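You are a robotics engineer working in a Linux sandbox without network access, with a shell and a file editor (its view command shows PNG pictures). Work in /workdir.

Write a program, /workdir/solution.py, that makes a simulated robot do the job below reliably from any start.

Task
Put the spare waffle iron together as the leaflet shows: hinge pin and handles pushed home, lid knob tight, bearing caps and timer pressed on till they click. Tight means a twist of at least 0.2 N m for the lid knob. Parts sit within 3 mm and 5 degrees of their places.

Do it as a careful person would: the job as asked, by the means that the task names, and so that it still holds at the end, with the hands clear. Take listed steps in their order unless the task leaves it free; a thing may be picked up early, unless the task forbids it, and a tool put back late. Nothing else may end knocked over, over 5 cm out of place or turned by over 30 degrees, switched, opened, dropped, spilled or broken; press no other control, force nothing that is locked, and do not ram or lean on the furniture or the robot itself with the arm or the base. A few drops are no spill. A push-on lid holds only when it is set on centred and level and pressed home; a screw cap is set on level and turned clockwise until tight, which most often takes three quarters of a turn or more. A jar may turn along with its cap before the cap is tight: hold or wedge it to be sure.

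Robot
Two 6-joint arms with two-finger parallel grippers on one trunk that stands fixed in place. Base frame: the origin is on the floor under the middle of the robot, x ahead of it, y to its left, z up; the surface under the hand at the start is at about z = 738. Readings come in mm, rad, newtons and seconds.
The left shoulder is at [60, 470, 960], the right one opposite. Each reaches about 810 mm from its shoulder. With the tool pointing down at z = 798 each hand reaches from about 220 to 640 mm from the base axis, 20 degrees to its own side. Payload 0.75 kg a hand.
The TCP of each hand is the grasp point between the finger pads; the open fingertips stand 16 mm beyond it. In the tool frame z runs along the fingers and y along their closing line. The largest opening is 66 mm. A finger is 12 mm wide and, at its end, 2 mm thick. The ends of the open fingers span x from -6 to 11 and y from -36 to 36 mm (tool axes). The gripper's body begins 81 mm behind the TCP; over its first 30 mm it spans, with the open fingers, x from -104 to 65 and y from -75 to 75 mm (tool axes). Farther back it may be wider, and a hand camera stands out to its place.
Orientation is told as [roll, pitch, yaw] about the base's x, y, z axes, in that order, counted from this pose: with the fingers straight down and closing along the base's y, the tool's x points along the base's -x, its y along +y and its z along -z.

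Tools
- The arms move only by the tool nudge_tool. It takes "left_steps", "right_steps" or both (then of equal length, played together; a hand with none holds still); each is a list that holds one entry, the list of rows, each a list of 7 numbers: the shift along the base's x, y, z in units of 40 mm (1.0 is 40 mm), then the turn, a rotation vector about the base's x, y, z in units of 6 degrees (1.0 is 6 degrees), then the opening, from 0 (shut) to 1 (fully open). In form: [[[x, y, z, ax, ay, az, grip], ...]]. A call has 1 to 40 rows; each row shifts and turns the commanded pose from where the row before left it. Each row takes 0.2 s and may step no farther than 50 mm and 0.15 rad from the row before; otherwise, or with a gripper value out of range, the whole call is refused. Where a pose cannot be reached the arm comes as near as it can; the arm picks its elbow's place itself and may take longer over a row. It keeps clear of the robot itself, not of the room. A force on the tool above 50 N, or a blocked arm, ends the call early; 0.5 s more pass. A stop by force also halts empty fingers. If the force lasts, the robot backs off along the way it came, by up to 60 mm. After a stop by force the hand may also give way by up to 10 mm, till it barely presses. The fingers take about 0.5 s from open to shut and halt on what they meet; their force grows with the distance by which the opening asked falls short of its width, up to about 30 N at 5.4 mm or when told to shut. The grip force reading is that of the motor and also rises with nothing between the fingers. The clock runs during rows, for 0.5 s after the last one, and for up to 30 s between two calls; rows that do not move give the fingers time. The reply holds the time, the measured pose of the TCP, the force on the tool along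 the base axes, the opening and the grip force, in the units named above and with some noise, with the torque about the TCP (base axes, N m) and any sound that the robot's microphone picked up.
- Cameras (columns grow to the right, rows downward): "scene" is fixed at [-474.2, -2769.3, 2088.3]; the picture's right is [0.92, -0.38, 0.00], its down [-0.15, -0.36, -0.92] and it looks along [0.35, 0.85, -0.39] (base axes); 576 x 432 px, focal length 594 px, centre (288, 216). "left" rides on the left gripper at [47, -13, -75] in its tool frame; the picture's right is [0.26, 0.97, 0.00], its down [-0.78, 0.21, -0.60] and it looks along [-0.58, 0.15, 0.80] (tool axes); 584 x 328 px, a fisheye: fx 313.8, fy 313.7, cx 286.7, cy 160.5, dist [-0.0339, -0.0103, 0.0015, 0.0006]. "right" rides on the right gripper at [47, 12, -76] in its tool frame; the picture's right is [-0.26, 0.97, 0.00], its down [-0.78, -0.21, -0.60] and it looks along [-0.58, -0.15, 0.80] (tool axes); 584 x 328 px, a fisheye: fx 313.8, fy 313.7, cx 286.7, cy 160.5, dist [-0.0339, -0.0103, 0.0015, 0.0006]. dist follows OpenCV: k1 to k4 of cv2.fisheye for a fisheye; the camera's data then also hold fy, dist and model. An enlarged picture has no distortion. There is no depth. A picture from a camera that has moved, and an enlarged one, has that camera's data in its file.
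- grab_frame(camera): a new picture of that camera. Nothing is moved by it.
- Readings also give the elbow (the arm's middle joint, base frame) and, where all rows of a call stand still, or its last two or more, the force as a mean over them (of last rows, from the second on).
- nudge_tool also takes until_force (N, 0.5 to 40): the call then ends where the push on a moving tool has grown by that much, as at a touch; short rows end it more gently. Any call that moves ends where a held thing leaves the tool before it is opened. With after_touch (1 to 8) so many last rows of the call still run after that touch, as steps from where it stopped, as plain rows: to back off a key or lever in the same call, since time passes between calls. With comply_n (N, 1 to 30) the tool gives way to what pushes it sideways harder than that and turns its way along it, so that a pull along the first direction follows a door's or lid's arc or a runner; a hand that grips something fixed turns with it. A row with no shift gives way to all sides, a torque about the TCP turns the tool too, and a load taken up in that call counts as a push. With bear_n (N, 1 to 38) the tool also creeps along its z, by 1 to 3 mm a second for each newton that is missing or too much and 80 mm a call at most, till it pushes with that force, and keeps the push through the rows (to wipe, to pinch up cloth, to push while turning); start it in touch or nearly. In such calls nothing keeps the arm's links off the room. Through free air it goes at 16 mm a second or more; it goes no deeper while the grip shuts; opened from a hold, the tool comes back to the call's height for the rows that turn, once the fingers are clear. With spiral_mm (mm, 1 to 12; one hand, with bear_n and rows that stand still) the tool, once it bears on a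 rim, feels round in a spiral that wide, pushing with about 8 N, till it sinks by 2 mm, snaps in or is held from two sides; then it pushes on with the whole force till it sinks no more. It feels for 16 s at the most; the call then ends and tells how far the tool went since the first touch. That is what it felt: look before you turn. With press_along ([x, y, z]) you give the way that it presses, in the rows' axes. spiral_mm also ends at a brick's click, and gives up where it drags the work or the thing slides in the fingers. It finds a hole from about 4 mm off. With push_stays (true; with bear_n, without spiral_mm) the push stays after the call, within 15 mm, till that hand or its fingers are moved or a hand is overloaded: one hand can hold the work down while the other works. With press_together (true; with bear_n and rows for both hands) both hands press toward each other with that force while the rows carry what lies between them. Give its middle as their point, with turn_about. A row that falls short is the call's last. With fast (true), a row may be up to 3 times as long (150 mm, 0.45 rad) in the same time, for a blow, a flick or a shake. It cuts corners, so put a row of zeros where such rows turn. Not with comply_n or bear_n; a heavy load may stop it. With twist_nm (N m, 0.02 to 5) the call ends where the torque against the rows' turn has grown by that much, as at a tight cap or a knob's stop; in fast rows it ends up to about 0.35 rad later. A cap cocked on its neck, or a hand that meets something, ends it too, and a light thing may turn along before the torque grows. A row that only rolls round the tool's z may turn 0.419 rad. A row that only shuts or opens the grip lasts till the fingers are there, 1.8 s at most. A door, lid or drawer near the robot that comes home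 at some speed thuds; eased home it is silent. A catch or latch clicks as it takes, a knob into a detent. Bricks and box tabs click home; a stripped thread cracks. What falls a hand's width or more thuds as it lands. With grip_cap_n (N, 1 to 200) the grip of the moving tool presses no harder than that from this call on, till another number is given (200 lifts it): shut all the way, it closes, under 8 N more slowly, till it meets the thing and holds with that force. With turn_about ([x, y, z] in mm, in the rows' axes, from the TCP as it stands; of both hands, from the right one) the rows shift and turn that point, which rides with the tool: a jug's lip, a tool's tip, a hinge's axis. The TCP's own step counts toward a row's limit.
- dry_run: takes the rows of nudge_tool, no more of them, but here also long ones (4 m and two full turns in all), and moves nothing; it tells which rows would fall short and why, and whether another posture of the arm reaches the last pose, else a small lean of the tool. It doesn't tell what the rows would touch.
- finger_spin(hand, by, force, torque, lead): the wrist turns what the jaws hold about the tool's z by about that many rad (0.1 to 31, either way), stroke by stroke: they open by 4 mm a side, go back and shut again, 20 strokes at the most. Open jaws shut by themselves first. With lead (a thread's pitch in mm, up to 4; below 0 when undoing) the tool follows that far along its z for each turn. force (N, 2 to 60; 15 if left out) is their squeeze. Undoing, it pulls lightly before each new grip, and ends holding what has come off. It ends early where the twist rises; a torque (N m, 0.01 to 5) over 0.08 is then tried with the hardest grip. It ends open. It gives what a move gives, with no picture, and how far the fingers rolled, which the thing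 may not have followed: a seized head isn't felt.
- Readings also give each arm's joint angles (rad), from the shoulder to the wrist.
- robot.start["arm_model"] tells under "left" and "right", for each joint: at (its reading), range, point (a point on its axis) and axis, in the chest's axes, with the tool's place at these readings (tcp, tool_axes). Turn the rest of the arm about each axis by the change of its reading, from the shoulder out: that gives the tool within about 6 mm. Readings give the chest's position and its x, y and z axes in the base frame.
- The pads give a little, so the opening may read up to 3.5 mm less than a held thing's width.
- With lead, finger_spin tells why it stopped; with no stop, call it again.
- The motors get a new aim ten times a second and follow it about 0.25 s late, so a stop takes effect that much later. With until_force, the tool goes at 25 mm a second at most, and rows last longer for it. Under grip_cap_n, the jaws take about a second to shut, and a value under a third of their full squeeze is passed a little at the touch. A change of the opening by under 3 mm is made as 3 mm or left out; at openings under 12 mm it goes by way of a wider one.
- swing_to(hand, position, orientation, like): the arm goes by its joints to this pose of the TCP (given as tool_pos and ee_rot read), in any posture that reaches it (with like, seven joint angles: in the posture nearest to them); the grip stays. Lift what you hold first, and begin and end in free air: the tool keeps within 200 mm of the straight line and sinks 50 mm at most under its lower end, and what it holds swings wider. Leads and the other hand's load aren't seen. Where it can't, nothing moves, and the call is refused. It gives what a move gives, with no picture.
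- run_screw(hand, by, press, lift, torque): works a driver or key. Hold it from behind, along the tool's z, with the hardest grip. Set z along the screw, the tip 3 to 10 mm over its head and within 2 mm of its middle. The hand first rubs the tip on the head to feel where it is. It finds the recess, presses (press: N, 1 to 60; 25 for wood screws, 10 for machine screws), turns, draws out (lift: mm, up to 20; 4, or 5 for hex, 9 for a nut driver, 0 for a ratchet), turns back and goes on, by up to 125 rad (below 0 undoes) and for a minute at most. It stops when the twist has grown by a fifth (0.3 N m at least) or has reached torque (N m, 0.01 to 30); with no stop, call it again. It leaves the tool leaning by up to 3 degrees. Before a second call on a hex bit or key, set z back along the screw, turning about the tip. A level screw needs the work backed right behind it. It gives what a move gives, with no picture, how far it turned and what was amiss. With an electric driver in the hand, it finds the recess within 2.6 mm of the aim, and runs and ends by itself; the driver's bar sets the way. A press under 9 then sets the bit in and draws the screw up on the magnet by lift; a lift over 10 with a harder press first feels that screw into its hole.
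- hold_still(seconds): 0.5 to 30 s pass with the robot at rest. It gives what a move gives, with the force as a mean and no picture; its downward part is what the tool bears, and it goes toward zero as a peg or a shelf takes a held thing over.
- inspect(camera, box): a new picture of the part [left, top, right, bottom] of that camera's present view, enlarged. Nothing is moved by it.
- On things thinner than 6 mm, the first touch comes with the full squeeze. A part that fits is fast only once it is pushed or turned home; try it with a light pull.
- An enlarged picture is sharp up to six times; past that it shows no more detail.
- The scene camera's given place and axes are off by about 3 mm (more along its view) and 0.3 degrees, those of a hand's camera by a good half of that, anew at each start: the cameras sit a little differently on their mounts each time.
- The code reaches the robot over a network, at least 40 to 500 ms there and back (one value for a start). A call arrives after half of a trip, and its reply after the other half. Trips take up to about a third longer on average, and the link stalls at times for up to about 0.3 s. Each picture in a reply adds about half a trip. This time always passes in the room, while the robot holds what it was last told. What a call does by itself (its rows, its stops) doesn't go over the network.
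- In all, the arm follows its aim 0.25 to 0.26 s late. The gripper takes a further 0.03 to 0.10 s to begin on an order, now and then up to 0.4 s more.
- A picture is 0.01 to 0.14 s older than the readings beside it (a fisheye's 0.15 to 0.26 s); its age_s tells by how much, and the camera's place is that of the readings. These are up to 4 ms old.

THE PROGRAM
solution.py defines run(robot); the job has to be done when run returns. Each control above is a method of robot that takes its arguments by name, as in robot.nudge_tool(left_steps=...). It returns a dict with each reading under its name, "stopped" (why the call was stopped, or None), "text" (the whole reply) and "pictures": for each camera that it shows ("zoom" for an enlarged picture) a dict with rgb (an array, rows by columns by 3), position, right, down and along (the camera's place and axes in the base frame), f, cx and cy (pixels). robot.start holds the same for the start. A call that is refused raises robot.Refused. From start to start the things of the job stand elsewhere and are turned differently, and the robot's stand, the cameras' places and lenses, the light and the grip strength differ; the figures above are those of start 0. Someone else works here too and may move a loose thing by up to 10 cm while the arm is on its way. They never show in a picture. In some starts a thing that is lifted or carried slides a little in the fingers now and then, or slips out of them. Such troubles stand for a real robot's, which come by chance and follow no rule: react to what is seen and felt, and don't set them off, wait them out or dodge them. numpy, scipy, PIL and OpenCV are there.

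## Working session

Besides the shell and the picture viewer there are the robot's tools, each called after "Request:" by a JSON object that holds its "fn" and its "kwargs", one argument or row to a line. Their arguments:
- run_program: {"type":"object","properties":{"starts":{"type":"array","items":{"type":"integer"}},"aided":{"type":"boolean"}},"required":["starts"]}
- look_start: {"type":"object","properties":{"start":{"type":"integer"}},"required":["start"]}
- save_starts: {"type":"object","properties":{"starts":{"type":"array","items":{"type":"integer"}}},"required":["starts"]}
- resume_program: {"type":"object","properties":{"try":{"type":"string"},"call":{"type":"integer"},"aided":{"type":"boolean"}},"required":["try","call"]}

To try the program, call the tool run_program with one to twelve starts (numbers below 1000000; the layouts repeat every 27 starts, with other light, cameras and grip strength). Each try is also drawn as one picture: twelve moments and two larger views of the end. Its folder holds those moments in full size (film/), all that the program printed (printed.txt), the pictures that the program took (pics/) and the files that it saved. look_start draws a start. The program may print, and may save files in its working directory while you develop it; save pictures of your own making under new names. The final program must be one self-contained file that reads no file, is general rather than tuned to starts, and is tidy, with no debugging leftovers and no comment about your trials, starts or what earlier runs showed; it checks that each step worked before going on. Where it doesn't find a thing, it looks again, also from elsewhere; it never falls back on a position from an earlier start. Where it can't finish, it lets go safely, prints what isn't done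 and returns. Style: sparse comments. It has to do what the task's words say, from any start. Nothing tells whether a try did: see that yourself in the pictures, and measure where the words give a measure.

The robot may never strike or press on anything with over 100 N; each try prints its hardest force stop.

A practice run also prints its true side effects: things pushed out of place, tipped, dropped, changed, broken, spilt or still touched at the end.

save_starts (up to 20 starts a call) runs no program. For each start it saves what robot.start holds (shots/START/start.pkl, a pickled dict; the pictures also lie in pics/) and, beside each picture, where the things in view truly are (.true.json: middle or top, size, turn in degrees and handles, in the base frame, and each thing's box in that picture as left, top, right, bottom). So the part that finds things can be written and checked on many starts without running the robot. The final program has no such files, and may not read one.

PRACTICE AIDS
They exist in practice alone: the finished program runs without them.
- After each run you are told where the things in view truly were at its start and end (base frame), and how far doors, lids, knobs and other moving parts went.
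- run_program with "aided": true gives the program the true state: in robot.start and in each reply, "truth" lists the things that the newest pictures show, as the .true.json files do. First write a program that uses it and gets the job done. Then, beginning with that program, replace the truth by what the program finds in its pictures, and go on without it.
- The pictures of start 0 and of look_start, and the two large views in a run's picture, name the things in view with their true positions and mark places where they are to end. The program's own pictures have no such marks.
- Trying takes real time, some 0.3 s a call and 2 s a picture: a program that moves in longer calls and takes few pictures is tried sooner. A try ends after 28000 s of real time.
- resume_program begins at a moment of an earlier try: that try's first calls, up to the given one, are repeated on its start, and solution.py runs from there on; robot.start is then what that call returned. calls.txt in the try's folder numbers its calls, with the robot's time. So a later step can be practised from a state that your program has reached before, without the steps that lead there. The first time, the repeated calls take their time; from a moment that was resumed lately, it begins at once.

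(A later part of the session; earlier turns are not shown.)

```bash
cd /workdir; cat src/l_pair.py src/d_parts.py
```

```text
# ---------------------------------------------------------------- parts that take both hands

OVER = 56
BOTH_GRIPS = {HOUSING: (grips_at((-116, 0, 40), EY, 55, play=5.5), grips_at((232, 0, 22), EY, 14.6, play=10)),
              EARED: ([g for g in every_grip(EARED) if apply(g.T, PAD)[1] > 35],
                      [g for g in every_grip(EARED) if apply(g.T, PAD)[1] < -100])}


def passing(poses, step):
    """The poses on a way through the given ones."""
    found = []
    for A, B in zip(poses, poses[1:]):
        far, turned = gap(A, B)
        n = int(max(far, 300 * turned) / step) + 1
        found += [blend(A, B, (k + 1) / n) for k in range(n)]
    return found


def level_with(T, B):
    return shifted(T, (B - T)[2, 3] * EZ)


class Pair(Fitter):
    def plan_both(self, seat, start, rooms=None):
        """The handiest (cost, left grip, right grip) to bring a part from start to its seat, or None."""
        rooms = rooms or [Room(self, arm, False, [seat.part]) for arm in self.arms]
        way = [start, level_with(start, seat.pose(OVER))]
        way += passing([way[1], seat.pose(OVER)], 110) + [seat.pose(seat.short)]
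        options = []
        for arm, room, grips in list(zip(self.arms, rooms, BOTH_GRIPS[seat.kind]))[::-1]:
            options.insert(0, [])
            rated = [(g.cost + self.worst_stance(arm, [T @ g.T for T in way], seat.kind.weight / 2), g) for g in grips]
            for cost, g in sorted(rated, key=lambda r: r[0]):
                if cost < np.inf and len(options[0]) < 5 and arm.joints(start @ g.T @ pose(-55 * EZ)) is not None:
                    spare = [room.clearance(arm.joints(T @ g.T), g.opening) for T in (start, seat.pose(seat.short + 3))]
                    if min(spare) > 0.5:
                        options[0].append((cost + max(0, 9 - spare[0]) / 12, g, apply(g.T, hand_points(g.opening))))
            if not options[0]:
                return None
        pairs = [(a + b, left, right) for a, left, P in options[0] for b, right, Q in options[1]
                 if nearest(cKDTree(P), Q, 50).min() > 48]
        return min(pairs, key=lambda p: p[0], default=None)

    def better_places(self, seat, places):
        """Those poses on the table from which both hands take a part clearly more easily than from where it lies."""
        if seat.part.parent is not self.table:
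            return []
        now = self.plan_both(seat, seat.part.pose())
        rooms = [Room(self, arm, False, [seat.part] + self.loose_small()) for arm in self.arms]
        plans = [(self.plan_both(seat, self.table.pose() @ T, rooms), T) for T in places]
        return sorted(((plan[0], T) for plan, T in plans if plan and (not now or plan[0] < now[0] - 0.6)), key=lambda p: p[0])

    def stage_housing(self, seat):
        places = self.better_places(seat, [T for _, T in sorted(self.housing_places(), key=lambda p: p[0])[:72:3]])
        if places:
            self.move_large(self.housing, self.left, places)

    def plan_slide(self, part, goal, room):
        """A grip and the stops by which the left hand draws a part over the table to goal, or None."""
        arm, start = self.left, part.pose()
        goal = min(alike(part.kind, goal), key=lambda T: gap(T, start)[1])
        rated = [(g.cost + self.worst_stance(arm, [start @ g.T @ pose(-55 * EZ), start @ g.T, goal @ g.T]), g)
                 for g in every_grip(part.kind)]
        apart = min(10, nearest(room.things, apply(start, part.kind.coarse), 20).min() - 1)
        for cost, grip in sorted(rated, key=lambda r: r[0])[:40]:
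            for aside in ((x, y, 0) for y in (0, 25, 50) for x in (80, 160, 240) if cost < np.inf):
                stops = [pose(goal[:3, 3] + aside, start[:3, :3]), goal]
                poses = passing([start] + stops, 25)
                path = [arm.joints(T @ grip.T) for T in poses]
                if all(q is not None and room.clearance(q, grip.opening) > 3
                       and nearest(room.things, apply(T, part.kind.coarse), 20).min() > apart for q, T in zip(path, poses)):
                    return grip, stops
        return None

    def slide(self, arm, part, grip, stops):
        self.reach_for(arm, part, grip)
        self.grasp(arm, part, grip)
        arm.borne, arm.borne_at, arm.touching = part.kind.weight / 2, PAD, None
        try:
            for T in passing([part.pose()] + stops, 90):
                self.glide(arm, shifted(T, 5 * EZ) @ inv(part.local), 8)
            arm.touching = self.table
            self.advance(arm, lambda: stops[-1] @ inv(part.local), -EZ, 4.0, 2.0)
        finally:
            local = self.laid_like(part, UPRIGHT)
            self.let_go(arm, self.table, local, lying(local, 2.0, 2.0))
        self.sight(arm, part)

    def stage_eared(self, seat):
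        """Draws the grid to the frame's front left corner, where the right hand gets at one of its ears."""
        part, corner = seat.part, apply(self.frame.local, (-270, -20, 0))
        places = [T for turn in (25, 40, 55) for _, T in sorted(
            self.spots(part, [flat(0, 0, 0, turn * DEG)], 14, self.loose_small()),
            key=lambda spot: np.linalg.norm(spot[1][:3, 3] - corner))[:40:4]]
        self.face_right(part)
        room = Room(self, self.left, False, [part] + self.loose_small())
        for _, T in self.better_places(seat, places):
            if plan := self.plan_slide(part, self.table.pose() @ T, room):
                swept = [apply(B, EARED.coarse) for B in passing([part.pose()] + plan[1], 25)]
                self.clear_spot(np.vstack(swept + [apply(T, 1.25 * EARED.coarse)]))
                self.slide(self.left, part, *plan)
                return self.face_right(part)

    def face_right(self, part):
        """Both ears are alike; the one that the right hand takes counts as the front one."""
        if part.pose()[:2, 1] @ (1, 0.5) < 0:
            part.put(part.parent, part.local @ flat(0, 0, 0, np.pi), spread(1.5, 1.5, 0.5, 0.3, 0.3, 1.5))

    def holders(self, part):
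        return [arm for arm in self.arms if arm.held is part and arm.has_hold()]

    def carry(self, part, goals, step):
        """Moves a part through some poses with the hands that hold it."""
        arms, now, helper = self.holders(part), part.pose(), self.other(part.parent)
        poses = passing([now] + goals, step)
        paths = {arm: [arm.joints(T @ inv(now) @ arm.pose(), 0.0) for T in poses] for arm in arms}
        if any(q is None for path in paths.values() for q in path):
            raise Trouble(f"the hands do not reach with the {part.kind.name}")
        pad = lambda arm: apply(inv(part.pose()) @ arm.pose(), PAD)
        pivot, was = pad(part.parent), pad(helper)
        for arm in arms:
            self.get_in_step(arm)
        if not self.send({arm: arm.rows(path) + arm.still(2) for arm, path in paths.items()}):
            raise Trouble(f"the hands were stopped with the {part.kind.name}")
        for arm in arms:
            if arm.touching is None:
                arm.learn()
        if helper in arms:
            turn = np.cross(unit(was - pivot), unit(pad(helper) - pivot))
            part.local = part.local @ pose(pivot, rot(turn)) @ pose(-pivot)

    def study_by_both(self, part, much=1.0):
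        if len(self.holders(part)) < 2:
            raise Trouble(f"the {part.kind.name} slipped out")
        pivot = pose(apply(inv(part.local), PAD))
        doubt = lambda k: part.loosen(seen_from(pivot, spread(0.8, 0.6, 0.8, 1.0, 0.5, 0.3) * k * k))
        doubt(much)
        for arm in self.arms:
            view = self.picture(arm)
            self.search(view, [part], doubt)
            self.measure_work(view)

    def lower_by_both(self, seat):
        part = seat.part
        for k in range(4):
            for out in (12, 5, 3):
                self.study_by_both(part)
                self.carry(part, [seat.pose(seat.depth + out)], 4)
            for arm in self.arms:
                arm.touching = seat.base
            for out in [*range(seat.depth, int(seat.short) - 1, -3)] + [-2] * (not seat.short):
                sway = [shifted(seat.pose(out + 2), 0.8 * k * seat.across(a)) for a in range(7) if k and out > 3]
                self.carry(part, sway + [seat.pose(out)], 2)
            self.unsettle()
            self.study_by_both(part)
            self.report(seat)
            if seat.out() < 1.5 * seat.short + 2.5 and seat.turned() < 4:
                return
            self.carry(part, [seat.pose(seat.depth + 12)], 4)
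            for arm in self.arms:
                arm.touching = None
        raise Trouble(f"the {part.kind.name} does not go in")

    def share_load(self, part):
        levers = [np.linalg.norm(apply(part.pose(), part.kind.centre) - arm.pose()[:3, 3]) for arm in self.arms]
        for arm, lever in zip(self.arms, levers[::-1]):
            arm.held, arm.slipped, arm.touching = part, False, None
            arm.borne, arm.borne_at = part.kind.weight * lever / sum(levers), PAD

    def bring_by_both(self, seat, lead):
        """Lifts a part over the posts and lowers it into its seat; lead is the hand with the firmer grip."""
        part, start = seat.part, (seat.part.parent, seat.part.local)
        plan = self.plan_both(seat, part.pose())
        if plan is None:
            raise Trouble(f"the hands do not both get at the {part.kind.name}")
        for arm, arm.hold in zip(self.arms, plan[1:]):
            self.reach_for(arm, part, arm.hold)
        for arm in self.arms:
            arm.grip = 0.0
        self.send({arm: arm.still(5) for arm in self.arms})
        part.put(lead, inv(lead.pose()) @ part.pose(), spread(1, 1, 0.5, 1, 0.5, 0.5))
        self.share_load(part)
        try:
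            if len(self.holders(part)) < 2:
                raise Trouble(f"the fingers missed the {part.kind.name}")
            self.carry(part, [shifted(part.pose(), 25 * EZ)], 5)
            self.study_by_both(part, 2)
            self.carry(part, [level_with(start[0].pose() @ start[1], seat.pose(OVER)), seat.pose(OVER)], 11)
            self.lower_by_both(seat)
        except Trouble:
            self.bring_down(seat, start)
            raise

    def bring_down(self, seat, start):
        """Ends a carry that has gone wrong: back at its start if that can be, else where the part is."""
        part, ends = seat.part, [start, (seat.base, seat.local)]
        holders, over_start = self.holders(part), level_with(start[0].pose() @ start[1], seat.pose(OVER))
        below = [end for end in ends if np.linalg.norm((end[0].pose() @ end[1] - part.pose())[:2, 3]) < 20]
        end = None
        try:
            if len(holders) == 1:
                part.put(holders[0], inv(holders[0].pose()) @ part.pose(), spread(1, 1, 1, 1, 1, 1))
                self.leave(self.other(holders[0]))
                if not below:
                    self.catch_again(part, holders[0])
            if len(self.holders(part)) == 2 and not (below and below[0] is start):
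                self.carry(part, [level_with(part.pose(), over_start), over_start], 8)
                below = [start]
            if holders:
                self.carry(part, [below[0][0].pose() @ below[0][1]], 5)
                end = below[0]
        finally:
            if end is None:
                for arm in self.holders(part):
                    self.advance(arm, lambda: level_with(arm.pose(), shifted(self.table.pose(), 30 * EZ)), -EZ, 3.0, step=8.0)
            self.release_by_both(part, *(end or (self.table, self.laid_like(part, UPRIGHT))))
            if end is None:
                self.lose(part)

    def catch_again(self, part, holder):
        """Takes hold again of the end that has slipped from one hand, and lifts it as it was."""
        arm, level, held, fits = self.other(holder), part.pose(), part.local, []
        holder.touching = part
        views = [self.picture(eye) for eye in self.arms]
        for angle in np.arange(-48, 49, 4) * DEG:
            local = pose(PAD, ry(angle)) @ pose(-PAD) @ held
            cov = seen_from(inv(local) @ pose(PAD), spread(2, 1, 2, 2, 2.5, 2))
            part.put(holder, local, cov)
            if part.centre()[2] < apply(level, part.shape.middle)[2] + 1:
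                found = [self.expect(view, part).best(self.belief.dice) for view in views]
                fits.append((sum(max(0, f.worth() - 0.35) * min(f.shown, 120) for f in found), local, cov))
        part.put(holder, *max(fits, key=lambda f: f[0])[1:])
        if not any([self.measure(view, part) for view in views]):
            raise Trouble(f"the {part.kind.name} hangs out of sight")
        _, arm.hold = self.handiest([arm], part, BOTH_GRIPS[part.kind][self.arms.index(arm)], [level])
        self.reach_for(arm, part, arm.hold)
        self.set_grip(arm, 0)
        self.share_load(part)
        if not arm.has_hold():
            raise Trouble(f"the fingers missed the {part.kind.name}")
        self.carry(part, [level], 5)

    def leave(self, arm):
        arm.held, arm.borne = None, 0.0
        self.get_in_step(arm)
        self.relax(arm)
        self.draw_back(arm, arm.hold.opening)

    def release_by_both(self, part, base, local):
        arms = [arm for arm in self.arms if arm.held is part]
        part.put(base, local, spread(2, 2, 2, 2, 1, 1))
        part.fitted = base is not self.table
        for arm in arms:
            arm.borne, arm.held, arm.touching = 0.0, None, part
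            self.get_in_step(arm)
        self.relax(*arms)
        for arm in arms:
            arm.grip = arm.hold.opening / 66
        self.send({arm: arm.still(4) for arm in arms})
        for arm in arms:
            self.draw_back(arm, arm.hold.opening)


# ---------------------------------------------------------------- the parts, in mm from the middle of their foot

BOTH = (-1, 1)


def frame_shape(s):
    s.box(pm(170), pm(105), (2, 17.6), r=3)
    s.prism(rectangle(pm(105.5), pm(95.5)), (17.6, 20.5), caps=(INNER, CREASE), sides=False)
    s.prism(rectangle(pm(101.5), pm(91.5))[::-1], (17.6, 20.5), caps=(INNER, CREASE), sides=False)
    s.solid(cuboid(pm(105.5), pm(95.5), (17.6, 20.5)), cuboid(pm(101.5), pm(91.5), (0, 50)))
    for x in (-150, 150):
        s.box(pm(14.8, x), pm(27.7), (17.6, 104), r=0.8, caps=(INNER, CREASE), solid=False)
        s.solid(cuboid(pm(14.8, x), pm(27.7), (17.6, 104)), cuboid(pm(8.2, x), pm(12.2), (90, 120)), r=1)
        s.prism(rectangle(pm(7, x), pm(11))[::-1], (90, 102.8), caps=(None, CREASE), sides=False)
        s.prism(rectangle(pm(8.2, x), pm(12.2))[::-1], (90, 104), caps=(None, CREASE), sides=False)
    s.patch(pm(22, 140), pm(20, -71.7), 18.1)
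    s.ring(4, 19, (1, 0), (0, 1), centre=(-140, -72))


def pan_shape(s):
    for k in BOTH:
        for a, b, out in (((k * 100, -80), (k * 100, 80), k * EX), ((-90, k * 90), (90, k * 90), k * EY)):
            c, d = a - 2 * out[:2], b - 2 * out[:2]
            s.line((*a, 16.3), (*b, 16.3), out, EZ)
            s.line((*c, 16.3), (*d, 16.3), -out, EZ)
            s.line((*a, 0), (*b, 0), out, -EZ, r=3)
            s.line((*c, 2), (*d, 2), -out, EZ, INNER)
        s.box(pm(22), pm(1.5, k * 88.5), (17, 32))
    s.solid(cuboid(pm(100), pm(90), (0, 16.3)), cuboid(pm(98), pm(88), (2, 50)), r=2)


def block_shape(s):
    half = [(19, 12), (19, 38.5), (17.5, 40), (12.9, 40), (11.4, 38.5), (11.4, 28)]
    s.prism(half + [(-y, z) for y, z in half[::-1]], pm(12), "x")
    s.box(pm(6.5), pm(10.5), (0, 12), caps=(CREASE, None))
    s.solid(cuboid(pm(12), pm(19), (12, 28)))
    for k in BOTH:
        s.solid(hull([(x, k * y, z) for x in pm(12) for y, z in half]))


def knuckle(s, y, z, keep):
    s.rod(9, y, (z, -116), "y")
    for end, k in zip(y, BOTH):
        s.ring(9, end, (1, 0), (0, k), centre=(z, -116), axis="y", keep=keep)
        s.ring(4.6, end, (-1, 0), (0, k), centre=(z, -116), axis="y")


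def housing_shape(s):
    for radius, k in ((95, 1), (89.5, -1)):
        s.ring(radius, 26, (k, 0), (0, 1), keep=lambda P: np.abs(P[:, 0]) > 0.19)
    s.ring(95, 0.8, (1, 0), (0, -1), r=3)
    s.ring(88, 4, (-1, 0), (0, 1), INNER)
    s.rod(95, (3, 26), solid=False)
    s.solid(drum(95, (0, 26)), drum(89.5, (4, 99)), r=2)
    s.box((-168, -94), pm(11), (14.3, 26), skip=(1,))
    s.box((94, 180), pm(11), (14.3, 26), skip=(3,))
    s.box((180, 250), pm(7), (15, 25), skip=(3,))
    for k in BOTH:
        for j in BOTH:
            s.line((j * 15.7, k * 88.5, 26), (j * 15.7, k * 93.5, 26), (-j, 0, 0), EZ)
        knuckle(s, pm(5.8, k * 21.8), 40, lambda P: P[:, 2] > -0.6)
        s.box((-121.5, -93), pm(5.5, k * 21.5), (15.5, 25), skip=(1,))


def cap_shape(s):
    s.box(pm(15.4), pm(24.4), (28, 36.2), r=1.5)
    for k in BOTH:
        s.box(pm(15.5), pm(5.55, k * 18.95), (0, 28), caps=(CREASE, None), solid=False, skip=(1 - k,))
        s.solid(cuboid(pm(15.5), pm(5.55, k * 18.95), (0, 28)), cuboid(pm(12.5), pm(19.5), (-5, 50)))
        for j in BOTH:
            s.line((j * 15.5, k * 13.4, 1), (j * 15.5, k * 13.4, 28), (j, 0, 0), (0, -k, 0))
            s.line((j * 12.5, k * 13.4, 1), (j * 12.5, k * 13.4, 28), (-j, 0, 0), (0, -k, 0))


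def handle_shape(s):
    s.prism(rectangle(pm(12), (0, 20)), (-36.8, 29.5), "x")
    s.solid(cuboid((-36.8, 29.5), pm(12), (0, 20)), cuboid((-50, 20), pm(8), pm(6.1, 10)))
    s.box((29.5, 37), pm(12), (0, 20), r=2, skip=(3,))
    s.prism(rectangle(pm(8), pm(6.1, 10))[::-1], (-35.4, 20), "x", caps=(CREASE, None), sides=False)


def eared_shape(s):
    s.ring(87, 25, (1, 0), (0, 1), keep=lambda P: np.abs(P[:, 0]) > 0.16)
    s.ring(81.1, 25, (-1, 0), (0, 1))
    s.ring(87, 0, (1, 0), (0, -1), r=1)
    s.rod(87, (2, 25), solid=False)
    s.solid(drum(87, (0, 25)), drum(81.1, (10, 99)), r=1)
    for k in BOTH:
        s.box(pm(14), pm(14, k * 101), (13.2, 25), skip=(1 - k,))
    for i in range(-3, 4):
        for j in range(-3, 4):
            if i * i + j * j <= 9:
                s.box(pm(6.15, i * 23), pm(6.15, j * 23), (10, 18), caps=(None, CREASE), sides=False)


def bossed_shape(s):
    s.ring(86.8, 15.2, (1, 0), (0, 1), r=1)
    s.ring(87, 6, (1, 0), (0, -1), r=1)
    s.rod(87, (7, 14), solid=False)
    s.solid(drum(87, (6, 15.2)), r=1.5)
    for radius, foot, top in ((11, 15.4, 37.3), (3.5, 37.4, 57.6)):
        s.rod(radius, (foot, top))
        s.ring(radius, top, (1, 0), (0, 1), r=0.6)
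        s.ring(radius, foot, (1, 0), (0, 1), INNER)


def lid_shape(s):
    s.ring(94.4, 0, (1, 0), (0, -1))
    s.rod(95, (0.6, 24.7))
    s.ring(95, 24.7, (1, 0), (1, 1))
    s.ring(84, 34.4, (1, 1), (0.1, 1))
    s.solid(drum(84, (0, 34.4)))
    s.ring(4.5, 35, (-1, 0), (0, 1))
    s.box((40.5, 75), pm(11.7), (35, 46), caps=(None, CREASE))
    s.box((96, 250), pm(7.1), (17, 27), skip=(3,))
    knuckle(s, pm(15), 10, lambda P: P[:, 0] < 0.5)
    s.box((-110.4, -94), pm(15), (8, 19.5), skip=(1,))


def pin_shape(s):
    s.box(pm(10), (-45, -15), (0, 20), r=2)
    s.rod(4, (-15, 44.5), (10, 0), "y")
    s.ring(4, 44.5, (1, 0), (0, 1), centre=(10, 0), axis="y", r=0.5)


def knob_shape(s):
    s.rod(15, (6.2, 18.6))
    s.ring(15, 18.6, (1, 0), (1, 1))
    s.ring(13.3, 21, (1, 1), (0, 1))
    s.ring(15, 6.2, (1, 0), (1, -1))
    s.solid(drum(13.3, (6, 21)))


def timer_shape(s):
    s.box(pm(24), pm(18), (10, 19.5), r=2)
    s.box(pm(24), pm(18), (0, 10), caps=(CREASE, None))
    s.patch(pm(19), (-1.4, 14.4), 19.7)
    s.ring(4.5, 20.5, (1, 0), (0, 1), centre=(0, -9.4))


class Kind:
    """turns: how many ways round it looks the same (0: any); centre: of its weight; weight: about, in N."""

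    def __init__(self, name, draw, step, turns, centre, weight):
        self.name, self.turns, self.centre, self.weight = name, turns, vec(*centre), weight
        self.shape = Shape(step)
        draw(self.shape)
        self.shape.done()
        self.skin = self.shape.skin(3.0)
        self.coarse = thinned(self.skin, 9.0)
        self.field = 2.2 * self.shape.size + 80


FRAME = Kind("frame", frame_shape, 2.5, 1, (0, 0, 20), 12)
PAN = Kind("drip pan", pan_shape, 3, 2, (0, 0, 4), 2.3)
BLOCK = Kind("bearing block", block_shape, 1.5, 2, (0, 0, 21), 0.2)
HOUSING = Kind("housing", housing_shape, 2.5, 1, (8, 0, 12), 5.5)
CAP = Kind("bearing cap", cap_shape, 1.5, 2, (0, 0, 22), 0.2)
HANDLE = Kind("handle", handle_shape, 1.5, 1, (2, 0, 10), 0.2)
EARED = Kind("eared grid", eared_shape, 3, 2, (0, 0, 10), 3.2)
BOSSED = Kind("bossed grid", bossed_shape, 2.5, 0, (0, 0, 10), 2.5)
LID = Kind("lid", lid_shape, 2.5, 1, (12, 0, 22), 5.5)
PIN = Kind("hinge pin", pin_shape, 1.5, 1, (0, -18, 10), 0.3)
KNOB = Kind("lid knob", knob_shape, 1.5, 0, (0, 0, 12), 0.1)
TIMER = Kind("timer", timer_shape, 1.5, 1, (0, 0, 12), 0.2)
```

```bash
cd /workdir; cat src/h_world.py
```

```text
# ---------------------------------------------------------------- moving and looking

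class Trouble(Exception):
    """A step that did not work."""


class Missing(Trouble):
    """A part that is nowhere to be seen."""


class Part(Body):
    def __init__(self, belief, kind, parent, local, cov):
        super().__init__(belief, parent, local, cov, kind.shape)
        self.kind, self.fitted, self.trust, self.sense, self.rested = kind, False, 1, 0.0, local

    def centre(self):
        return apply(self.pose(), self.shape.middle)

    def rides_on(self, body):
        return self.parent is body or (isinstance(self.parent, Part) and self.parent.rides_on(body))


def alike(kind, T):
    """All poses in which a part looks as at T."""
    turns = kind.turns or 24
    return [T @ flat(0, 0, 0, 2 * np.pi * k / turns) for k in range(turns)]


def seen_from(T, cov):
    """A covariance given at the pose T of a body's axes, in the body's own axes."""
    return adjoint(T) @ cov @ adjoint(T).T


def lying(local, shift, turn):
    return seen_from(pose(R=local[:3, :3].T), spread(shift, shift, 0.15, 0.05, 0.05, turn))


class Room:
    """What one arm and its load have to keep clear of."""

    def __init__(self, world, arm, partner=True, without=()):
        self.arm, self.floor, self.partner = arm, world.table.local[2, 3], partner
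        other = world.other(arm)
        things = [apply(p.pose(), p.kind.skin) for p in world.parts if not p.rides_on(arm) and p not in without]
        self.things = cKDTree(np.vstack([world.leaflet] + things), balanced_tree=False)
        self.other_hand = cKDTree(apply(other.pose(), hand_points(other.width)))
        self.other_limbs = cKDTree(other.limbs())

    def from_partner(self, q, P=None):
        P, limbs = apply(self.arm.pose(q), hand_points(66))[::3] if P is None else P, self.arm.limbs(q)
        return min(nearest(self.other_hand, P, 65).min() - 25, nearest(self.other_limbs, P, 110).min() - 70,
                   nearest(self.other_hand, limbs, 110).min() - 70, nearest(self.other_limbs, limbs, 150).min() - 110)

    def clearance(self, q, width, load=None):
        """How far the arm at q stays from everything, up to 40 mm; load is points in the tool's axes."""
        P = hand_points(width)
        slack = np.clip(-0.12 * (P[:, 2] + 15), 0, 9)
        if load is not None:
            P, slack = np.vstack([P, load]), np.r_[slack, np.zeros(len(load))]
        P = apply(self.arm.pose(q), P)
        apart = np.min([nearest(self.things, P, 50), P[:, 2] - self.floor, from_platform(P)], axis=0) - slack
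        return min(self.from_partner(q, P[::3]) if self.partner else 40, apart.min(),
                   nearest(self.things, self.arm.limbs(q), 90).min() - 50, 40)


def nearest(tree, points, most):
    return tree.query(points, distance_upper_bound=most)[0]


class Rig:
    """The robot with what it knows of the table."""

    def __init__(self, robot):
        self.robot, self.belief = robot, Belief()
        self.left, self.right = self.arms = [Arm(hand, robot.start, self.belief) for hand in SIDE]
        self.table = Body(self.belief, None, flat(0, 0, 740), spread(0, 0, 7, 0, 0, 0))
        self.parts, self.lost, self.leaflet, self.clicks, self.pops = [], [], np.zeros((1, 3)), 0, 0

    def other(self, arm):
        return self.right if arm is self.left else self.left

    def note(self, reply):
        for arm in self.arms:
            arm.note(reply)
        self.reply = reply
        heard = str(reply.get("heard"))
        self.clicks += heard.count("snap") + heard.count("click")
        self.pops += heard.count("pop")
        return reply

    def send(self, plans, **how):
        """Plays rows for one or both arms; False if they were cut short."""
        count = max(len(rows) for rows in plans.values())
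        for first in range(0, count, 40):
            steps = {arm.hand + "_steps": [(rows + arm.still(count - len(rows)))[first:first + 40]]
                     for arm, rows in plans.items()}
            reply = self.note(self.robot.nudge_tool(**steps, **how))
            short = bool(reply["stopped"]) or any("out of reach" in key for key in reply)
            if short or "bear_n" in how or "comply_n" in how:
                for arm in plans:
                    arm.lose_track()
            for arm in self.arms:
                if arm.held and "left the tool" in str(reply["stopped"]) and f"{arm.hand} hand" in reply["stopped"]:
                    arm.slipped = True
                    raise Trouble(f"the {arm.held.kind.name} slipped out")
            if short:
                return False
        return True

    def get_in_step(self, arm):
        """Rows count from the robot's own aim; a swing on the spot makes that known again."""
        if not arm.in_step:
            T = arm.command
            try:
                self.note(self.robot.swing_to(
                    hand=arm.hand, position=T[:3, 3].tolist(), like=np.insert(arm.q, 2, 0).tolist(),
                    orientation=Rotation.from_matrix(T[:3, :3] @ DOWN).as_euler("xyz").tolist()))
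                arm.in_step = True
            except self.robot.Refused:
                pass

    def set_grip(self, arm, width):
        arm.grip = float(np.clip(width / 66, 0, 1))
        self.send({arm: arm.still(4)})

    def line(self, arm, A, B, step):
        far, turned = gap(A, B)
        n = int(max(far / step, turned * 300 / step)) + 1
        path = [arm.joints(blend(A, B, (k + 1) / n), 0.0) for k in range(n)]
        return None if any(q is None for q in path) else path

    def glide(self, arm, T, step=12.0, **how):
        """A straight move of the tool."""
        path = None if T is None else self.line(arm, arm.pose(), T, step)
        if path is None:
            raise Trouble(f"the {arm.hand} hand does not reach")
        self.get_in_step(arm)
        free = self.send({arm: arm.rows(path) + arm.still(2)}, **how)
        if free and arm.touching is None:
            arm.learn()
        return free

    def play(self, arm, poses, push=(0, 0, 0)):
        """Goes through some poses, a row for each, with a steady push."""
        path = [arm.joints(T, 0.0) for T in poses]
        if any(q is None for q in path):
            raise Trouble(f"the {arm.hand} hand does not reach")
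        self.get_in_step(arm)
        arm.pushing = vec(*push)
        self.send({arm: arm.rows(path, [arm.pushing] * len(path)) + arm.still(1)})

    def settle(self, arm, goal, within=0.8, tries=4):
        """Repeats small moves till the tool is at the pose that goal() gives."""
        for _ in range(tries):
            far, turned = gap(arm.pose(), goal())
            if far < within and turned < within * DEG:
                break
            self.glide(arm, goal(), 6.0)

    def load_of(self, arm):
        carried = [apply(inv(arm.pose()) @ p.pose(), p.kind.coarse) for p in self.parts if p.rides_on(arm)]
        return thinned(np.vstack(carried), 12.0) if carried else None

    def raised(self, arm, T, height):
        """A pose above T, drawn in towards the shoulder as far as it has to be."""
        inward = unit((shoulder(arm.hand) - T[:3, 3]) * (1, 1, 0))
        return next((B for B in (shifted(T, height * EZ + inward * d) for d in range(0, 200, 20))
                     if arm.joints(B) is not None), None)

    def climb(self, arm, q, aside, height, step):
        """Legs that lead from q a step aside and then straight up; None if they are out of reach."""
        legs, A = [], arm.pose(q)
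        for shift, up in ((aside, min(height, 25) * any(aside)), (0 * aside, height)):
            if any(shift) or up:
                B = self.raised(arm, shifted(A, shift), up)
                legs.append(None if B is None else self.line(arm, A, B, step))
                if legs[-1] is None:
                    return None
                A = B
        return legs

    def route(self, arm, q, room):
        """Legs of a way to q: up, across by the joints and down, with a step aside where that is needed."""
        load, step = self.load_of(arm), 34.0 if arm.held is None else 24.0
        width, dice, heights = max(arm.width, 66 * arm.grip), self.belief.dice, (0, 50, 110, 180, 260)
        ends = [(arm.pose(e)[:3, 3], min(room.clearance(e, width, load), 18) - 2) for e in (arm.q, q)]
        ways = [(0 * EZ, a, 0 * EZ, b) for a, b in sorted(((a, b) for a in heights for b in heights), key=sum)]
        ways += [(vec(*dice.randn(2), 0) * (50 + k / 2), dice.choice(heights), vec(*dice.randn(2), 0) * 70 * (k % 3 == 2),
                  dice.choice(heights)) for k in range(240)]
        best, strength = (-99, None), max(STRENGTH, arm.effort(arm.q, arm.borne) + 0.2)
        for aside, up, beside, down in ways:
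            rise, fall = self.climb(arm, arm.q, aside, up, 0.7 * step), self.climb(arm, q, beside, down, 0.7 * step)
            if rise is None or fall is None:
                continue
            a, fall = rise[-1][-1] if rise else arm.q, sum(fall, [q])[::-1]
            n = int(max(np.abs(fall[0] - a) * (650, 650, 500, 300, 300, 270)) / step) + 1
            legs = rise + [list(np.linspace(a, fall[0], n + 1)[1:]), fall[1:]]
            worst, path = 0, sum(legs, [])
            for p in path[2::4] + path[::4] + path[1::2]:
                need = min([18] + [c + 0.12 * np.linalg.norm(arm.pose(p)[:3, 3] - at) for at, c in ends])
                worst = min(worst, room.clearance(p, width, load) - need, 20 * (strength - arm.effort(p, arm.borne)))
                if worst < best[0]:
                    break
            if worst > best[0]:
                best = worst, legs
            if worst > -2 * any(aside) - 0.01:
                break
        return best[1] if best[0] > -7 else None

    def travel(self, arm, T):
        q = arm.joints(T)
        legs = None if q is None else self.route(arm, q, Room(self, arm))
        if legs is None:
            raise Trouble(f"no free way for the {arm.hand} hand")
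        self.get_in_step(arm)
        arm.watched = None
        rows = sum((arm.rows(leg) + arm.still(2) for leg in legs if leg), [])
        if not self.send({arm: rows}):
            raise Trouble(f"the {arm.hand} hand was stopped on its way")
        arm.learn()

    def rest(self, arm):
        T = pose((280, 480 * SIDE[arm.hand], 1030), DOWN)
        if arm.touching is None and gap(arm.pose(), T)[0] > 40:
            self.travel(arm, T)

    def viewpoints(self, arm, target, distance, steepness, pixel=(290, 115)):
        """Reachable tool poses that show the target from the given steepness, the handiest first."""
        ray = arm.eye.local[:3, :3] @ arm.lens.T[:3, :3].T @ arm.lens.rays(pixel)
        side = unit(np.cross(ray, EX))
        M = np.array([ray, side, np.cross(ray, side)])
        outward, found = np.arctan2(*(target - shoulder(arm.hand))[1::-1]), []
        for elevation in steepness:
            for bearing in outward + np.arange(-90, 91, 15) * DEG:
                for roll in (0, -0.5, 0.5):
                    R = rz(bearing) @ ry(elevation * DEG) @ rx(roll) @ M
                    T = pose(target - R @ (ray * distance + arm.eye.local[:3, 3]), R)
                    q = arm.joints(T, 0.12)
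                    if q is not None and from_platform(np.linspace(target, target - R @ ray * distance, 20)).min() > 30:
                        found.append((abs(q[3]) + 0.5 * abs(q[5]) + 0.015 * abs(elevation - steepness[0]), T))
        return [T for _, T in sorted(found, key=lambda f: f[0])]

    def go_to_any(self, arm, poses):
        room = Room(self, arm)
        for T in poses:
            if room.clearance(arm.joints(T), 66, self.load_of(arm)) > 25:
                try:
                    self.travel(arm, T)
                    return True
                except Trouble:
                    pass
        return False

    def picture(self, arm, at=None, size=None):
        """A view of the hand's camera; if a point is given, enlarged to so many mm around it."""
        limit, half = vec(*arm.lens.rgb.shape[1::-1]), np.inf
        if at is not None:
            P = apply(inv(arm.eye.pose()), at)
            half = max(size / 2 * arm.lens.f[0] / np.linalg.norm(P), 45)
        if half > 0.7 * limit[1]:
            pic = self.robot.grab_frame(camera=arm.hand)["pictures"][arm.hand]
        else:
            half = min(half, limit[1] / 2)
            middle = np.clip(arm.lens.pixels(P), half, limit - half)
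            box = np.r_[middle - half, middle + half].astype(int).tolist()
            pic = self.robot.inspect(camera=arm.hand, box=box)["pictures"]["zoom"]
        view = View(pic)
        view.arm = arm
        arm.mask(view)
        return view

    def pictures(self, arms, at, size):
        """Views of a point by those hands that have it before their cameras."""
        for arm in arms:
            P = apply(inv(arm.eye.pose()), at)
            off = np.abs(arm.lens.pixels(P) - arm.lens.c) - 0.3 * size * arm.lens.f[0] / np.linalg.norm(P)
            if np.all(off < arm.lens.c) and np.linalg.norm(P) < 700:
                yield self.picture(arm, at, size)

    def in_the_way(self, view, part):
        back, other = inv(view.arm.eye.pose()), self.other(view.arm)
        sight = unit(apply(back, part.centre()))
        near = [(p.shape, back @ p.pose()) for p in self.parts if p is not part and np.linalg.norm(
            np.cross(sight, apply(back, p.centre()))) < p.shape.size + part.shape.size]
        return near + [(hand_shape(other.width), back @ other.pose())]

    def expect(self, view, part):
        C, _, S = self.belief.relative(view.arm.eye, part)
        return Fit(view, part.shape, C, S, self.in_the_way(view, part))

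    def measure(self, view, part, least=0.41):
        """Fits a part to a view and takes that in; None if the view does not show enough of it."""
        fit = self.expect(view, part)
        if fit.trace().weight.sum() < 14:
            return None
        fit = fit.best(self.belief.dice)
        good = bool(fit.shown > 12 and fit.match - 0.006 * fit.strain > least and fit.strain < 35)
        if good:
            self.belief.take(view.arm.eye, part, fit)
        self.record(view, part, fit, good)
        return good

    def record(self, view, part, fit, good):
        pass

    def search(self, view, parts, loosen, leeways=(3, 8)):
        """Measures parts; if none of them fits, again with the leeway that loosen gives."""
        results = [self.measure(view, p) for p in parts]
        if any(results) or all(r is None for r in results):
            return any(results)
        kept = self.belief.P.copy()
        for much in leeways:
            loosen(much)
            if any([self.measure(view, p, 0.46 + 0.004 * much) for p in parts]):
                return True
        self.belief.P = kept
        return False

    def unsettle(self, much=1.0):
        """A touch may have shifted the work, and its parts within their play."""
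        play = {FRAME: spread(1, 1, 0.02, 0.01, 0.01, 0.4) * much ** 2, HOUSING: spread(0.5, 0.1, 0.1, 0.2, 0.03, 0.03),
                LID: seen_from(pose((-116, 0, 10)), spread(0.3, 0.3, 0.1, 0.1, 0.05, 0.5))}
        for part in self.parts:
            if part.fitted:
                part.loosen(play.get(part.kind, spread(0.2, 0.2, 0.1, 0.2, 0.2, 0.3)))

    def measure_work(self, view, but=None, leeways=(3, 8)):
        """Measures what is built so far, beginning with the parts that show most."""
        shown = {p: self.expect(view, p).trace(2000).weight.sum() for p in self.parts if p.fitted and p is not but}
        built = sorted((p for p in shown if shown[p] >= 14), key=lambda p: -shown[p])
        seen = self.search(view, built[:2], self.unsettle, leeways)
        return any([self.measure(view, p) for p in built[2:]]) or seen

    def lose(self, part):
        self.parts.remove(part)
        self.lost.append(part)
        part.fitted = False
        return Trouble(f"the {part.kind.name} is not where it was")

    def calibrate_mount(self, arm):
        for width in (40, 66):
            self.set_grip(arm, width)
            view = self.picture(arm, arm.pose()[:3, 3], 95)
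            view.free = view.rgb.max(2) > 0
            C, _, S = self.belief.relative(arm.eye, arm.fingers)
            fit = Fit(view, finger_edges(arm.width), C, S).best(self.belief.dice)
            if fit.match > 0.45:
                self.belief.take(arm.eye, arm.fingers, fit)
            self.record(view, arm.fingers, fit, fit.match > 0.45)
```

```bash
cd /workdir; cat src/i_survey.py
```

```text
# ---------------------------------------------------------------- looking over the table

LARGE = (FRAME, EARED, BOSSED, LID, HOUSING, PAN)
SMALL = (BLOCK, HANDLE, PIN, TIMER, CAP, KNOB)
PAIRS = (BLOCK, HANDLE, CAP)
LOOKS = {"right": ((400, -560), (690, -620), (640, -360), (590, -150), (380, -260), (380, -80)),
         "left": ((400, 260), (680, 380), (630, 140), (560, -80), (380, -20))}
MIDDLES = ((600, -150), (660, -230), (560, -60), (700, -80), (500, -260), (450, -100), (600, 80), (600, -400))
STENCILS = {}


def mouth_shape():
    s = Shape(1.0)
    s.prism(rectangle(pm(8), pm(6.1, 10))[::-1], (-35.6, 20), "x", caps=(CREASE, None), sides=False)
    return s.done()


MOUTH = mouth_shape()


def telltale(kind, X):
    """The edges that tell a part from one that is much like it, or from itself turned round."""
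    x, y, z = X.T
    return {EARED: abs(y) > 88, HOUSING: (z > 28) | (x > 182), PAN: z > 17, LID: abs(x) > 97}.get(kind, z > 16)


def by_pieces(fit, kind):
    """For each third of a part and for its telltale: the share that is in view, and how much of that fits."""
    eye = inv(fit.C)[:3, 3]
    X, seen, _ = fit.shape.facing(eye)
    seen[seen] = ~fit.shape.hides(X[seen], eye)
    along = X[:, np.ptp(X[:, :2], axis=0).argmax()]
    third = np.digitize(along, np.percentile(along[seen], (33, 67)))
    pieces = np.array([third == 0, third == 1, third == 2, telltale(kind, X)])
    t = fit.trace(9999)
    if len(t.uv) < 12:
        return np.zeros((2, 4))
    t.search(4)
    trust = t.pull(fit.C, max(1.0, 0.25 * fit.view.cam.f[0] / np.linalg.norm(eye)))[1]
    shown = pieces[:, t.index].sum(1)
    return shown / (pieces[:, seen].sum(1) + 1e-9), pieces[:, t.index] @ trust / (shown + 1e-9)


class Trial:
    """A kind of part tried at a place in a view."""

    def __init__(self, kind, local, fit, bar):
        self.kind, self.local, self.fit, self.rank, self.good = kind, local, fit, 0.0, False
        if fit.shown > (60 if kind in LARGE else 10) and fit.strain < 30:
            shares, fits = by_pieces(fit, kind)
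            worth = fit.worth() - max(0.0, 0.5 - tint(fit.view, kind, fit.C))
            self.rank = worth + 0.4 * (fits[3] - 0.5) * (shares[3] > 0.2) - 0.12 * (kind in (PAN, BOSSED))
            self.good = worth > bar and fits.min() > 0.35 and shares.min() > (0.4 if kind in LARGE else 0.7)


class Finder(Rig):
    def __init__(self, robot):
        super().__init__(robot)
        self.probe = Part(self.belief, KNOB, self.table, np.eye(4), np.zeros((6, 6)))
        self.turn, self.leads, self.handled = 0, [], []

    def of_kind(self, kind):
        return [p for p in self.parts if p.kind is kind]

    def missing(self):
        return [k for k in LARGE + SMALL if len(self.of_kind(k)) < 1 + (k in PAIRS)]

    def unexplained(self, view, claimed=()):
        """The pixels that show no known thing."""
        back, other = inv(view.arm.eye.pose()), self.other(view.arm)
        covered = np.zeros(view.free.shape, np.uint8)
        clouds = [(apply(p.pose(), p.kind.coarse), 7) for p in self.parts] + [(P, 7) for P in claimed] + [
            (self.leaflet, 11), (apply(other.pose(), hand_points(66)), 15), (other.limbs(), 45)]
        for P, radius in clouds:
            P = apply(back, P)
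            P = P[P[:, 2] > 20]
            sizes = radius * view.cam.f[0] / np.linalg.norm(P, axis=1)
            for uv, size in zip(view.cam.pixels(P).round().astype(int).tolist(), sizes.round().astype(int).tolist()):
                cv2.circle(covered, uv, size, 1, -1)
        return covered == 0

    def candidates(self, view, kind, free):
        if kind not in STENCILS:
            STENCILS[kind] = [(rest, Stencil(kind, rest)) for rest in [UPRIGHT] + toppled(kind)]
        eye, found = inv(self.table.pose()) @ view.arm.eye.pose(), []
        low, high = np.maximum(eye[:2, 3] - 430, (260 if kind in LARGE else 200, -860)), np.minimum(eye[:2, 3] + 430, (880, 620))
        for rest, stencil in STENCILS[kind][:None if self.turn or kind in self.handled else 1]:
            sweep = Sweep(view, inv(eye), stencil, low, high, free)
            found += [(score, [T @ rest for T in poses])
                      for score, poses in sweep.places(kind.turns if abs(rest[2, 2]) > 0.5 else 1, 2 if kind in LARGE else 3)]
        return [(score, poses) for score, poses in found if np.linalg.norm((poses[0] - eye)[:3, 3]) < 600]

    def trial(self, view, kind, local, leeway):
        probe = self.probe
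        probe.kind, probe.shape = kind, kind.shape
        probe.put(self.table, local, lying(local, 60, 30))
        wide = self.expect(view, probe)
        sight, up = unit(kind.shape.middle - inv(wide.C0)[:3, 3]), local[2, :3]
        pinned = np.zeros((6, 6))
        pinned[:3, :3] = (np.eye(3) - np.outer(sight, sight)) / leeway ** 2
        pinned[3:, 3:] = np.outer(up, up) * (kind.shape.size / leeway) ** 2
        S = np.linalg.inv(np.linalg.inv(wide.S) + pinned)
        wide.C = Fit(view, kind.shape, wide.C0, (S + S.T) / 2, wide.others).best(self.belief.dice).C
        return Trial(kind, local, wide.refine(), 0.58 - 0.04 * self.turn)

    def adopt(self, trial):
        kind, local, fit, view = trial.kind, trial.local, trial.fit, trial.fit.view
        part = next((p for p in self.lost if p.kind is kind), None)
        if part is None:
            part = Part(self.belief, kind, self.table, local, lying(local, 60, 30))
        else:
            self.lost.remove(part)
            part.put(self.table, local, lying(local, 60, 30))
        self.belief.take(view.arm.eye, part, fit)
        part.trust, part.sense = 1, 0.0
        self.parts.append(part)
        self.record(view, part, fit, True)
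        self.check_ends(view, part)

    def crowded(self, kind, local):
        P = apply(self.table.pose() @ local, kind.coarse)
        return any((nearest(cKDTree(apply(p.pose(), p.kind.coarse)[:, :2]), P[:, :2], 6) < 6).mean() > 0.2
                   for p in self.parts if p.parent is self.table)

    def find_large(self, view):
        """The best fit goes first; one that is too little in view is not taken, but keeps others off its place."""
        free, claimed = self.unexplained(view), []
        hints = [(kind, view.arm.eye.pose(), self.table.pose() @ T) for kind in self.missing() if kind in LARGE
                 for score, poses in self.candidates(view, kind, free) if score > 0.2 for T in poses]
        while hints:
            trials = [self.trial(view, kind, self.sighted_anew(view, eye, T), 5.0) for kind, eye, T in hints]
            self.noted(view, trials)
            best = max(trials, key=lambda t: t.rank)
            if best.good:
                self.adopt(best)
            elif best.rank > 0.55:
                claimed.append(apply(view.arm.eye.pose() @ best.fit.C, best.kind.coarse))
                self.follow_up(best)
            hints = [h for h, t in zip(hints, trials) if t.rank > 0.35 and t.kind in self.missing()
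                     and t is not best and (gap(t.local, best.local)[0] > 100 or best.rank < 0.55 and not best.good)]
        return claimed

    def sighted_anew(self, view, eye, T):
        """The place on the table that a view shows where it showed T, when its camera was thought to be at eye."""
        now = inv(self.table.pose()) @ view.arm.eye.pose()
        T = now @ inv(eye) @ T
        return flat(*(now + (T - now) * now[2, 3] / (now - T)[2, 3])[:2, 3], 0, yaw_of(T))

    def find_small(self, view, claimed):
        """Each place that may show a small part is enlarged, and all kinds that come into question are tried on it."""
        free, arm = self.unexplained(view, claimed), view.arm
        hints = [(score, kind, T) for kind in self.missing() if kind in SMALL
                 for score, poses in self.candidates(view, kind, free) if score > 0.45 for T in poses]
        for _, _, at in sorted(hints, key=lambda h: -h[0]):
            here = [h for h in hints if gap(h[2], at)[0] < 25]
            hints = [h for h in hints if gap(h[2], at)[0] >= 25]
            here = [(kind, T) for _, kind, T in here if kind in self.missing() and not self.crowded(kind, T)]
            if here:
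                close = self.picture(arm, apply(self.table.pose() @ at, (0, 0, 15)), 130)
                trials = [self.trial(close, kind, T, 3.0) for kind, T in here]
                self.noted(close, trials)
                best = max(trials, key=lambda t: t.rank)
                if best.good:
                    self.adopt(best)
                else:
                    self.follow_up(best)

    def follow_up(self, trial):
        if trial.rank > 0.68 - 0.06 * self.turn:
            self.leads.append((trial.kind, trial.fit.view.arm.eye.pose() @ trial.fit.C))

    def noted(self, view, trials):
        pass

    def check_ends(self, view, part):
        """A handle is open at one end only; True if it turns out to lie the other way round."""
        if part.kind is not HANDLE:
            return False
        fit, flip = self.expect(view, part), flat(0, 0, 0, np.pi)
        for k, C in ((1, fit.C), (-1, fit.C @ flip)):
            sight = inv(C)[:3, 3] - (-37, 0, 10)
            pixels = -unit(sight)[0] * 12 * view.cam.f[0] / np.linalg.norm(sight)
            t = Trace(view, MOUTH, C, fit.others)
            if pixels > 9 and len(t.uv) > 35:
                t.search(4)
                shown = t.pull(C, 1.0 + pixels / 30)[1].mean()
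                part.sense += k * (shown - 0.52) * min(pixels / 15, 2.0)
                self.noted_end(view, part, k, pixels, shown)
        if part.sense < 0:
            part.sense = -part.sense
            part.put(part.parent, part.local @ flip, spread(1.5, 1.5, 0.5, 0.5, 0.5, 1.5))
            return True
        return False

    def noted_end(self, *a):
        pass

    def measure_all(self, view, but=None, within=420):
        """Checks the parts near the camera; one that is missed in plain view too often counts as lost."""
        eye = view.arm.eye.pose()[:3, 3]
        near = [p for p in self.parts if p is not but and np.linalg.norm(p.centre() - eye) < within]
        for part in sorted(near, key=lambda p: (p.trust < 2, -p.shape.size)):
            if part.trust < 2 and not self.in_plain_view(view, part):
                continue
            seen = self.measure(view, part, 0.41 if part.trust > 1 else 0.51 - 0.03 * self.turn)
            part.trust = min(3, part.trust + (seen is True) - (seen is False and self.in_plain_view(view, part)))
            if part.trust <= 0 and part.parent is self.table and not part.fitted:
                self.lose(part)

    def scan(self, arm):
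        view = self.picture(arm)
        self.measure_all(view, within=640)
        self.find_small(view, self.find_large(view))

    def find_mouth(self, arm, part):
        """Looks at a handle from one of its ends."""
        sideways = lambda T: -abs(unit((T @ arm.eye.local)[:3, 3] - part.centre()) @ part.pose()[:3, 0])
        poses = [T for far in (230, 300, 380) for T in self.viewpoints(arm, part.centre(), far, (45, 35, 55))]
        if self.go_to_any(arm, sorted(poses, key=lambda T: sideways(T) + 0.1 * self.belief.dice.rand())):
            self.measure_all(self.picture(arm))
            close = self.picture(arm, part.centre(), 110)
            if part in self.parts and self.measure(close, part) and self.check_ends(close, part):
                self.measure(close, part)

    def in_plain_view(self, view, part):
        fit = self.expect(view, part)
        return by_pieces(fit, part.kind)[0].mean() > 0.7 and np.linalg.norm(fit.C[:3, 3]) < 540

    def look_at(self, arm, at, distance):
        at = at + self.belief.dice.randn(3) * (20, 20, 0) * self.turn
        steepness = np.roll((70, 60, 50, 40), -self.turn)
        if self.go_to_any(arm, self.viewpoints(arm, at, distance, steepness, (290, 120))):
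            self.scan(arm)

    def spot_frame(self, view):
        known, self.parts = self.parts, []
        trials = [self.trial(view, FRAME, T, 5.0) for _, poses in self.candidates(view, FRAME, view.free) for T in poses]
        self.parts = known
        self.noted(view, trials)
        best = max(trials, key=lambda t: t.rank, default=None)
        if best is None or not best.good:
            return False
        if self.parts:
            fit = self.expect(view, self.parts[0])
            fit.C = best.fit.C
            self.belief.take(view.arm.eye, self.parts[0], fit.refine())
            self.record(view, self.parts[0], fit, True)
            return fit.strain < 25
        self.adopt(best)
        return True

    def view_frame(self, arm, wrists):
        """Measures the frame with the wrist turned in some ways; returns how often that worked."""
        frame, seen = self.parts[0], 0
        for wrist in wrists:
            self.leaflet = apply(frame.pose(), crust(corners(pm(260), (135, 345), (0, 275)), 12.0))
            poses = [T for far in (400, 480) for T in self.viewpoints(arm, frame.centre(), far, (60, 70, 50, 40))]
            if self.go_to_any(arm, sorted(poses, key=lambda T: np.abs(arm.joints(T)[3::2] - wrist).sum())):
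                seen += bool(self.measure(self.picture(arm), frame, 0.5))
        return seen

    def get_bearings(self, arm):
        """A hand's camera points some degrees off at first; views of the frame from several sides tell how far."""
        before, parts = self.belief.snapshot(), list(self.parts)
        for k, spot in enumerate(MIDDLES):
            self.turn = k // 3
            at = parts[0].centre() + (*np.subtract(spot, MIDDLES[0]) / 3, 0) if parts else apply(self.table.pose(), (*spot, 0))
            if self.go_to_any(arm, self.viewpoints(arm, at, 450, np.roll((70, 60, 50, 40), -self.turn), (290, 120))):
                if self.spot_frame(self.picture(arm)) and self.view_frame(arm, ((0.5, 1), (-0.5, -1), (0, 0))) > 1:
                    self.parts[0].trust = 3
                    return
            self.belief.restore(before)
            self.parts = list(parts)
        raise Trouble("the frame is not found")

    def survey(self):
        """Looks over the table till each part has been seen twice, in each round from other places."""
        self.handled = [p.kind for p in self.lost]
        arms = self.arms if self.lost and self.lost[0].centre()[1] > 0 else self.arms[::-1]
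        for self.turn in range(4):
            for arm in arms:
                mine = lambda T: outreach(arm.hand, T) < outreach(self.other(arm).hand, T)
                self.leads += [(p.kind, p.pose()) for p in self.lost if mine(p.pose()) and not self.turn]
                looks = list(LOOKS[arm.hand])
                for _ in range(16):
                    self.leads = [(k, T) for k, T in self.leads if k in self.missing()]
                    lead = next((k for k, (_, T) in enumerate(self.leads) if mine(T)), None)
                    if lead is not None and (self.lost or not looks):
                        kind, T = self.leads.pop(lead)
                        self.look_at(arm, apply(T, kind.shape.middle), 300 + kind.shape.size)
                        self.leads = [(k, B) for k, B in self.leads if gap(T, B)[0] > 60]
                    elif looks and self.missing():
                        self.look_at(arm, apply(self.table.pose(), (*looks.pop(0), 0)), 450 - 35 * self.turn)
                for part in list(self.parts):
                    if part in self.parts and part.trust < 2 and mine(part.pose()):
                        self.look_at(arm, part.centre(), 260 + part.shape.size)
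                for part in self.of_kind(HANDLE):
                    if part.sense < 0.25 and mine(part.pose()) and not part.fitted:
                        self.find_mouth(arm, part)
                self.rest(arm)
        self.turn = 0
        if self.missing():
            raise Missing("not found: " + ", ".join(kind.name for kind in self.missing()))
```

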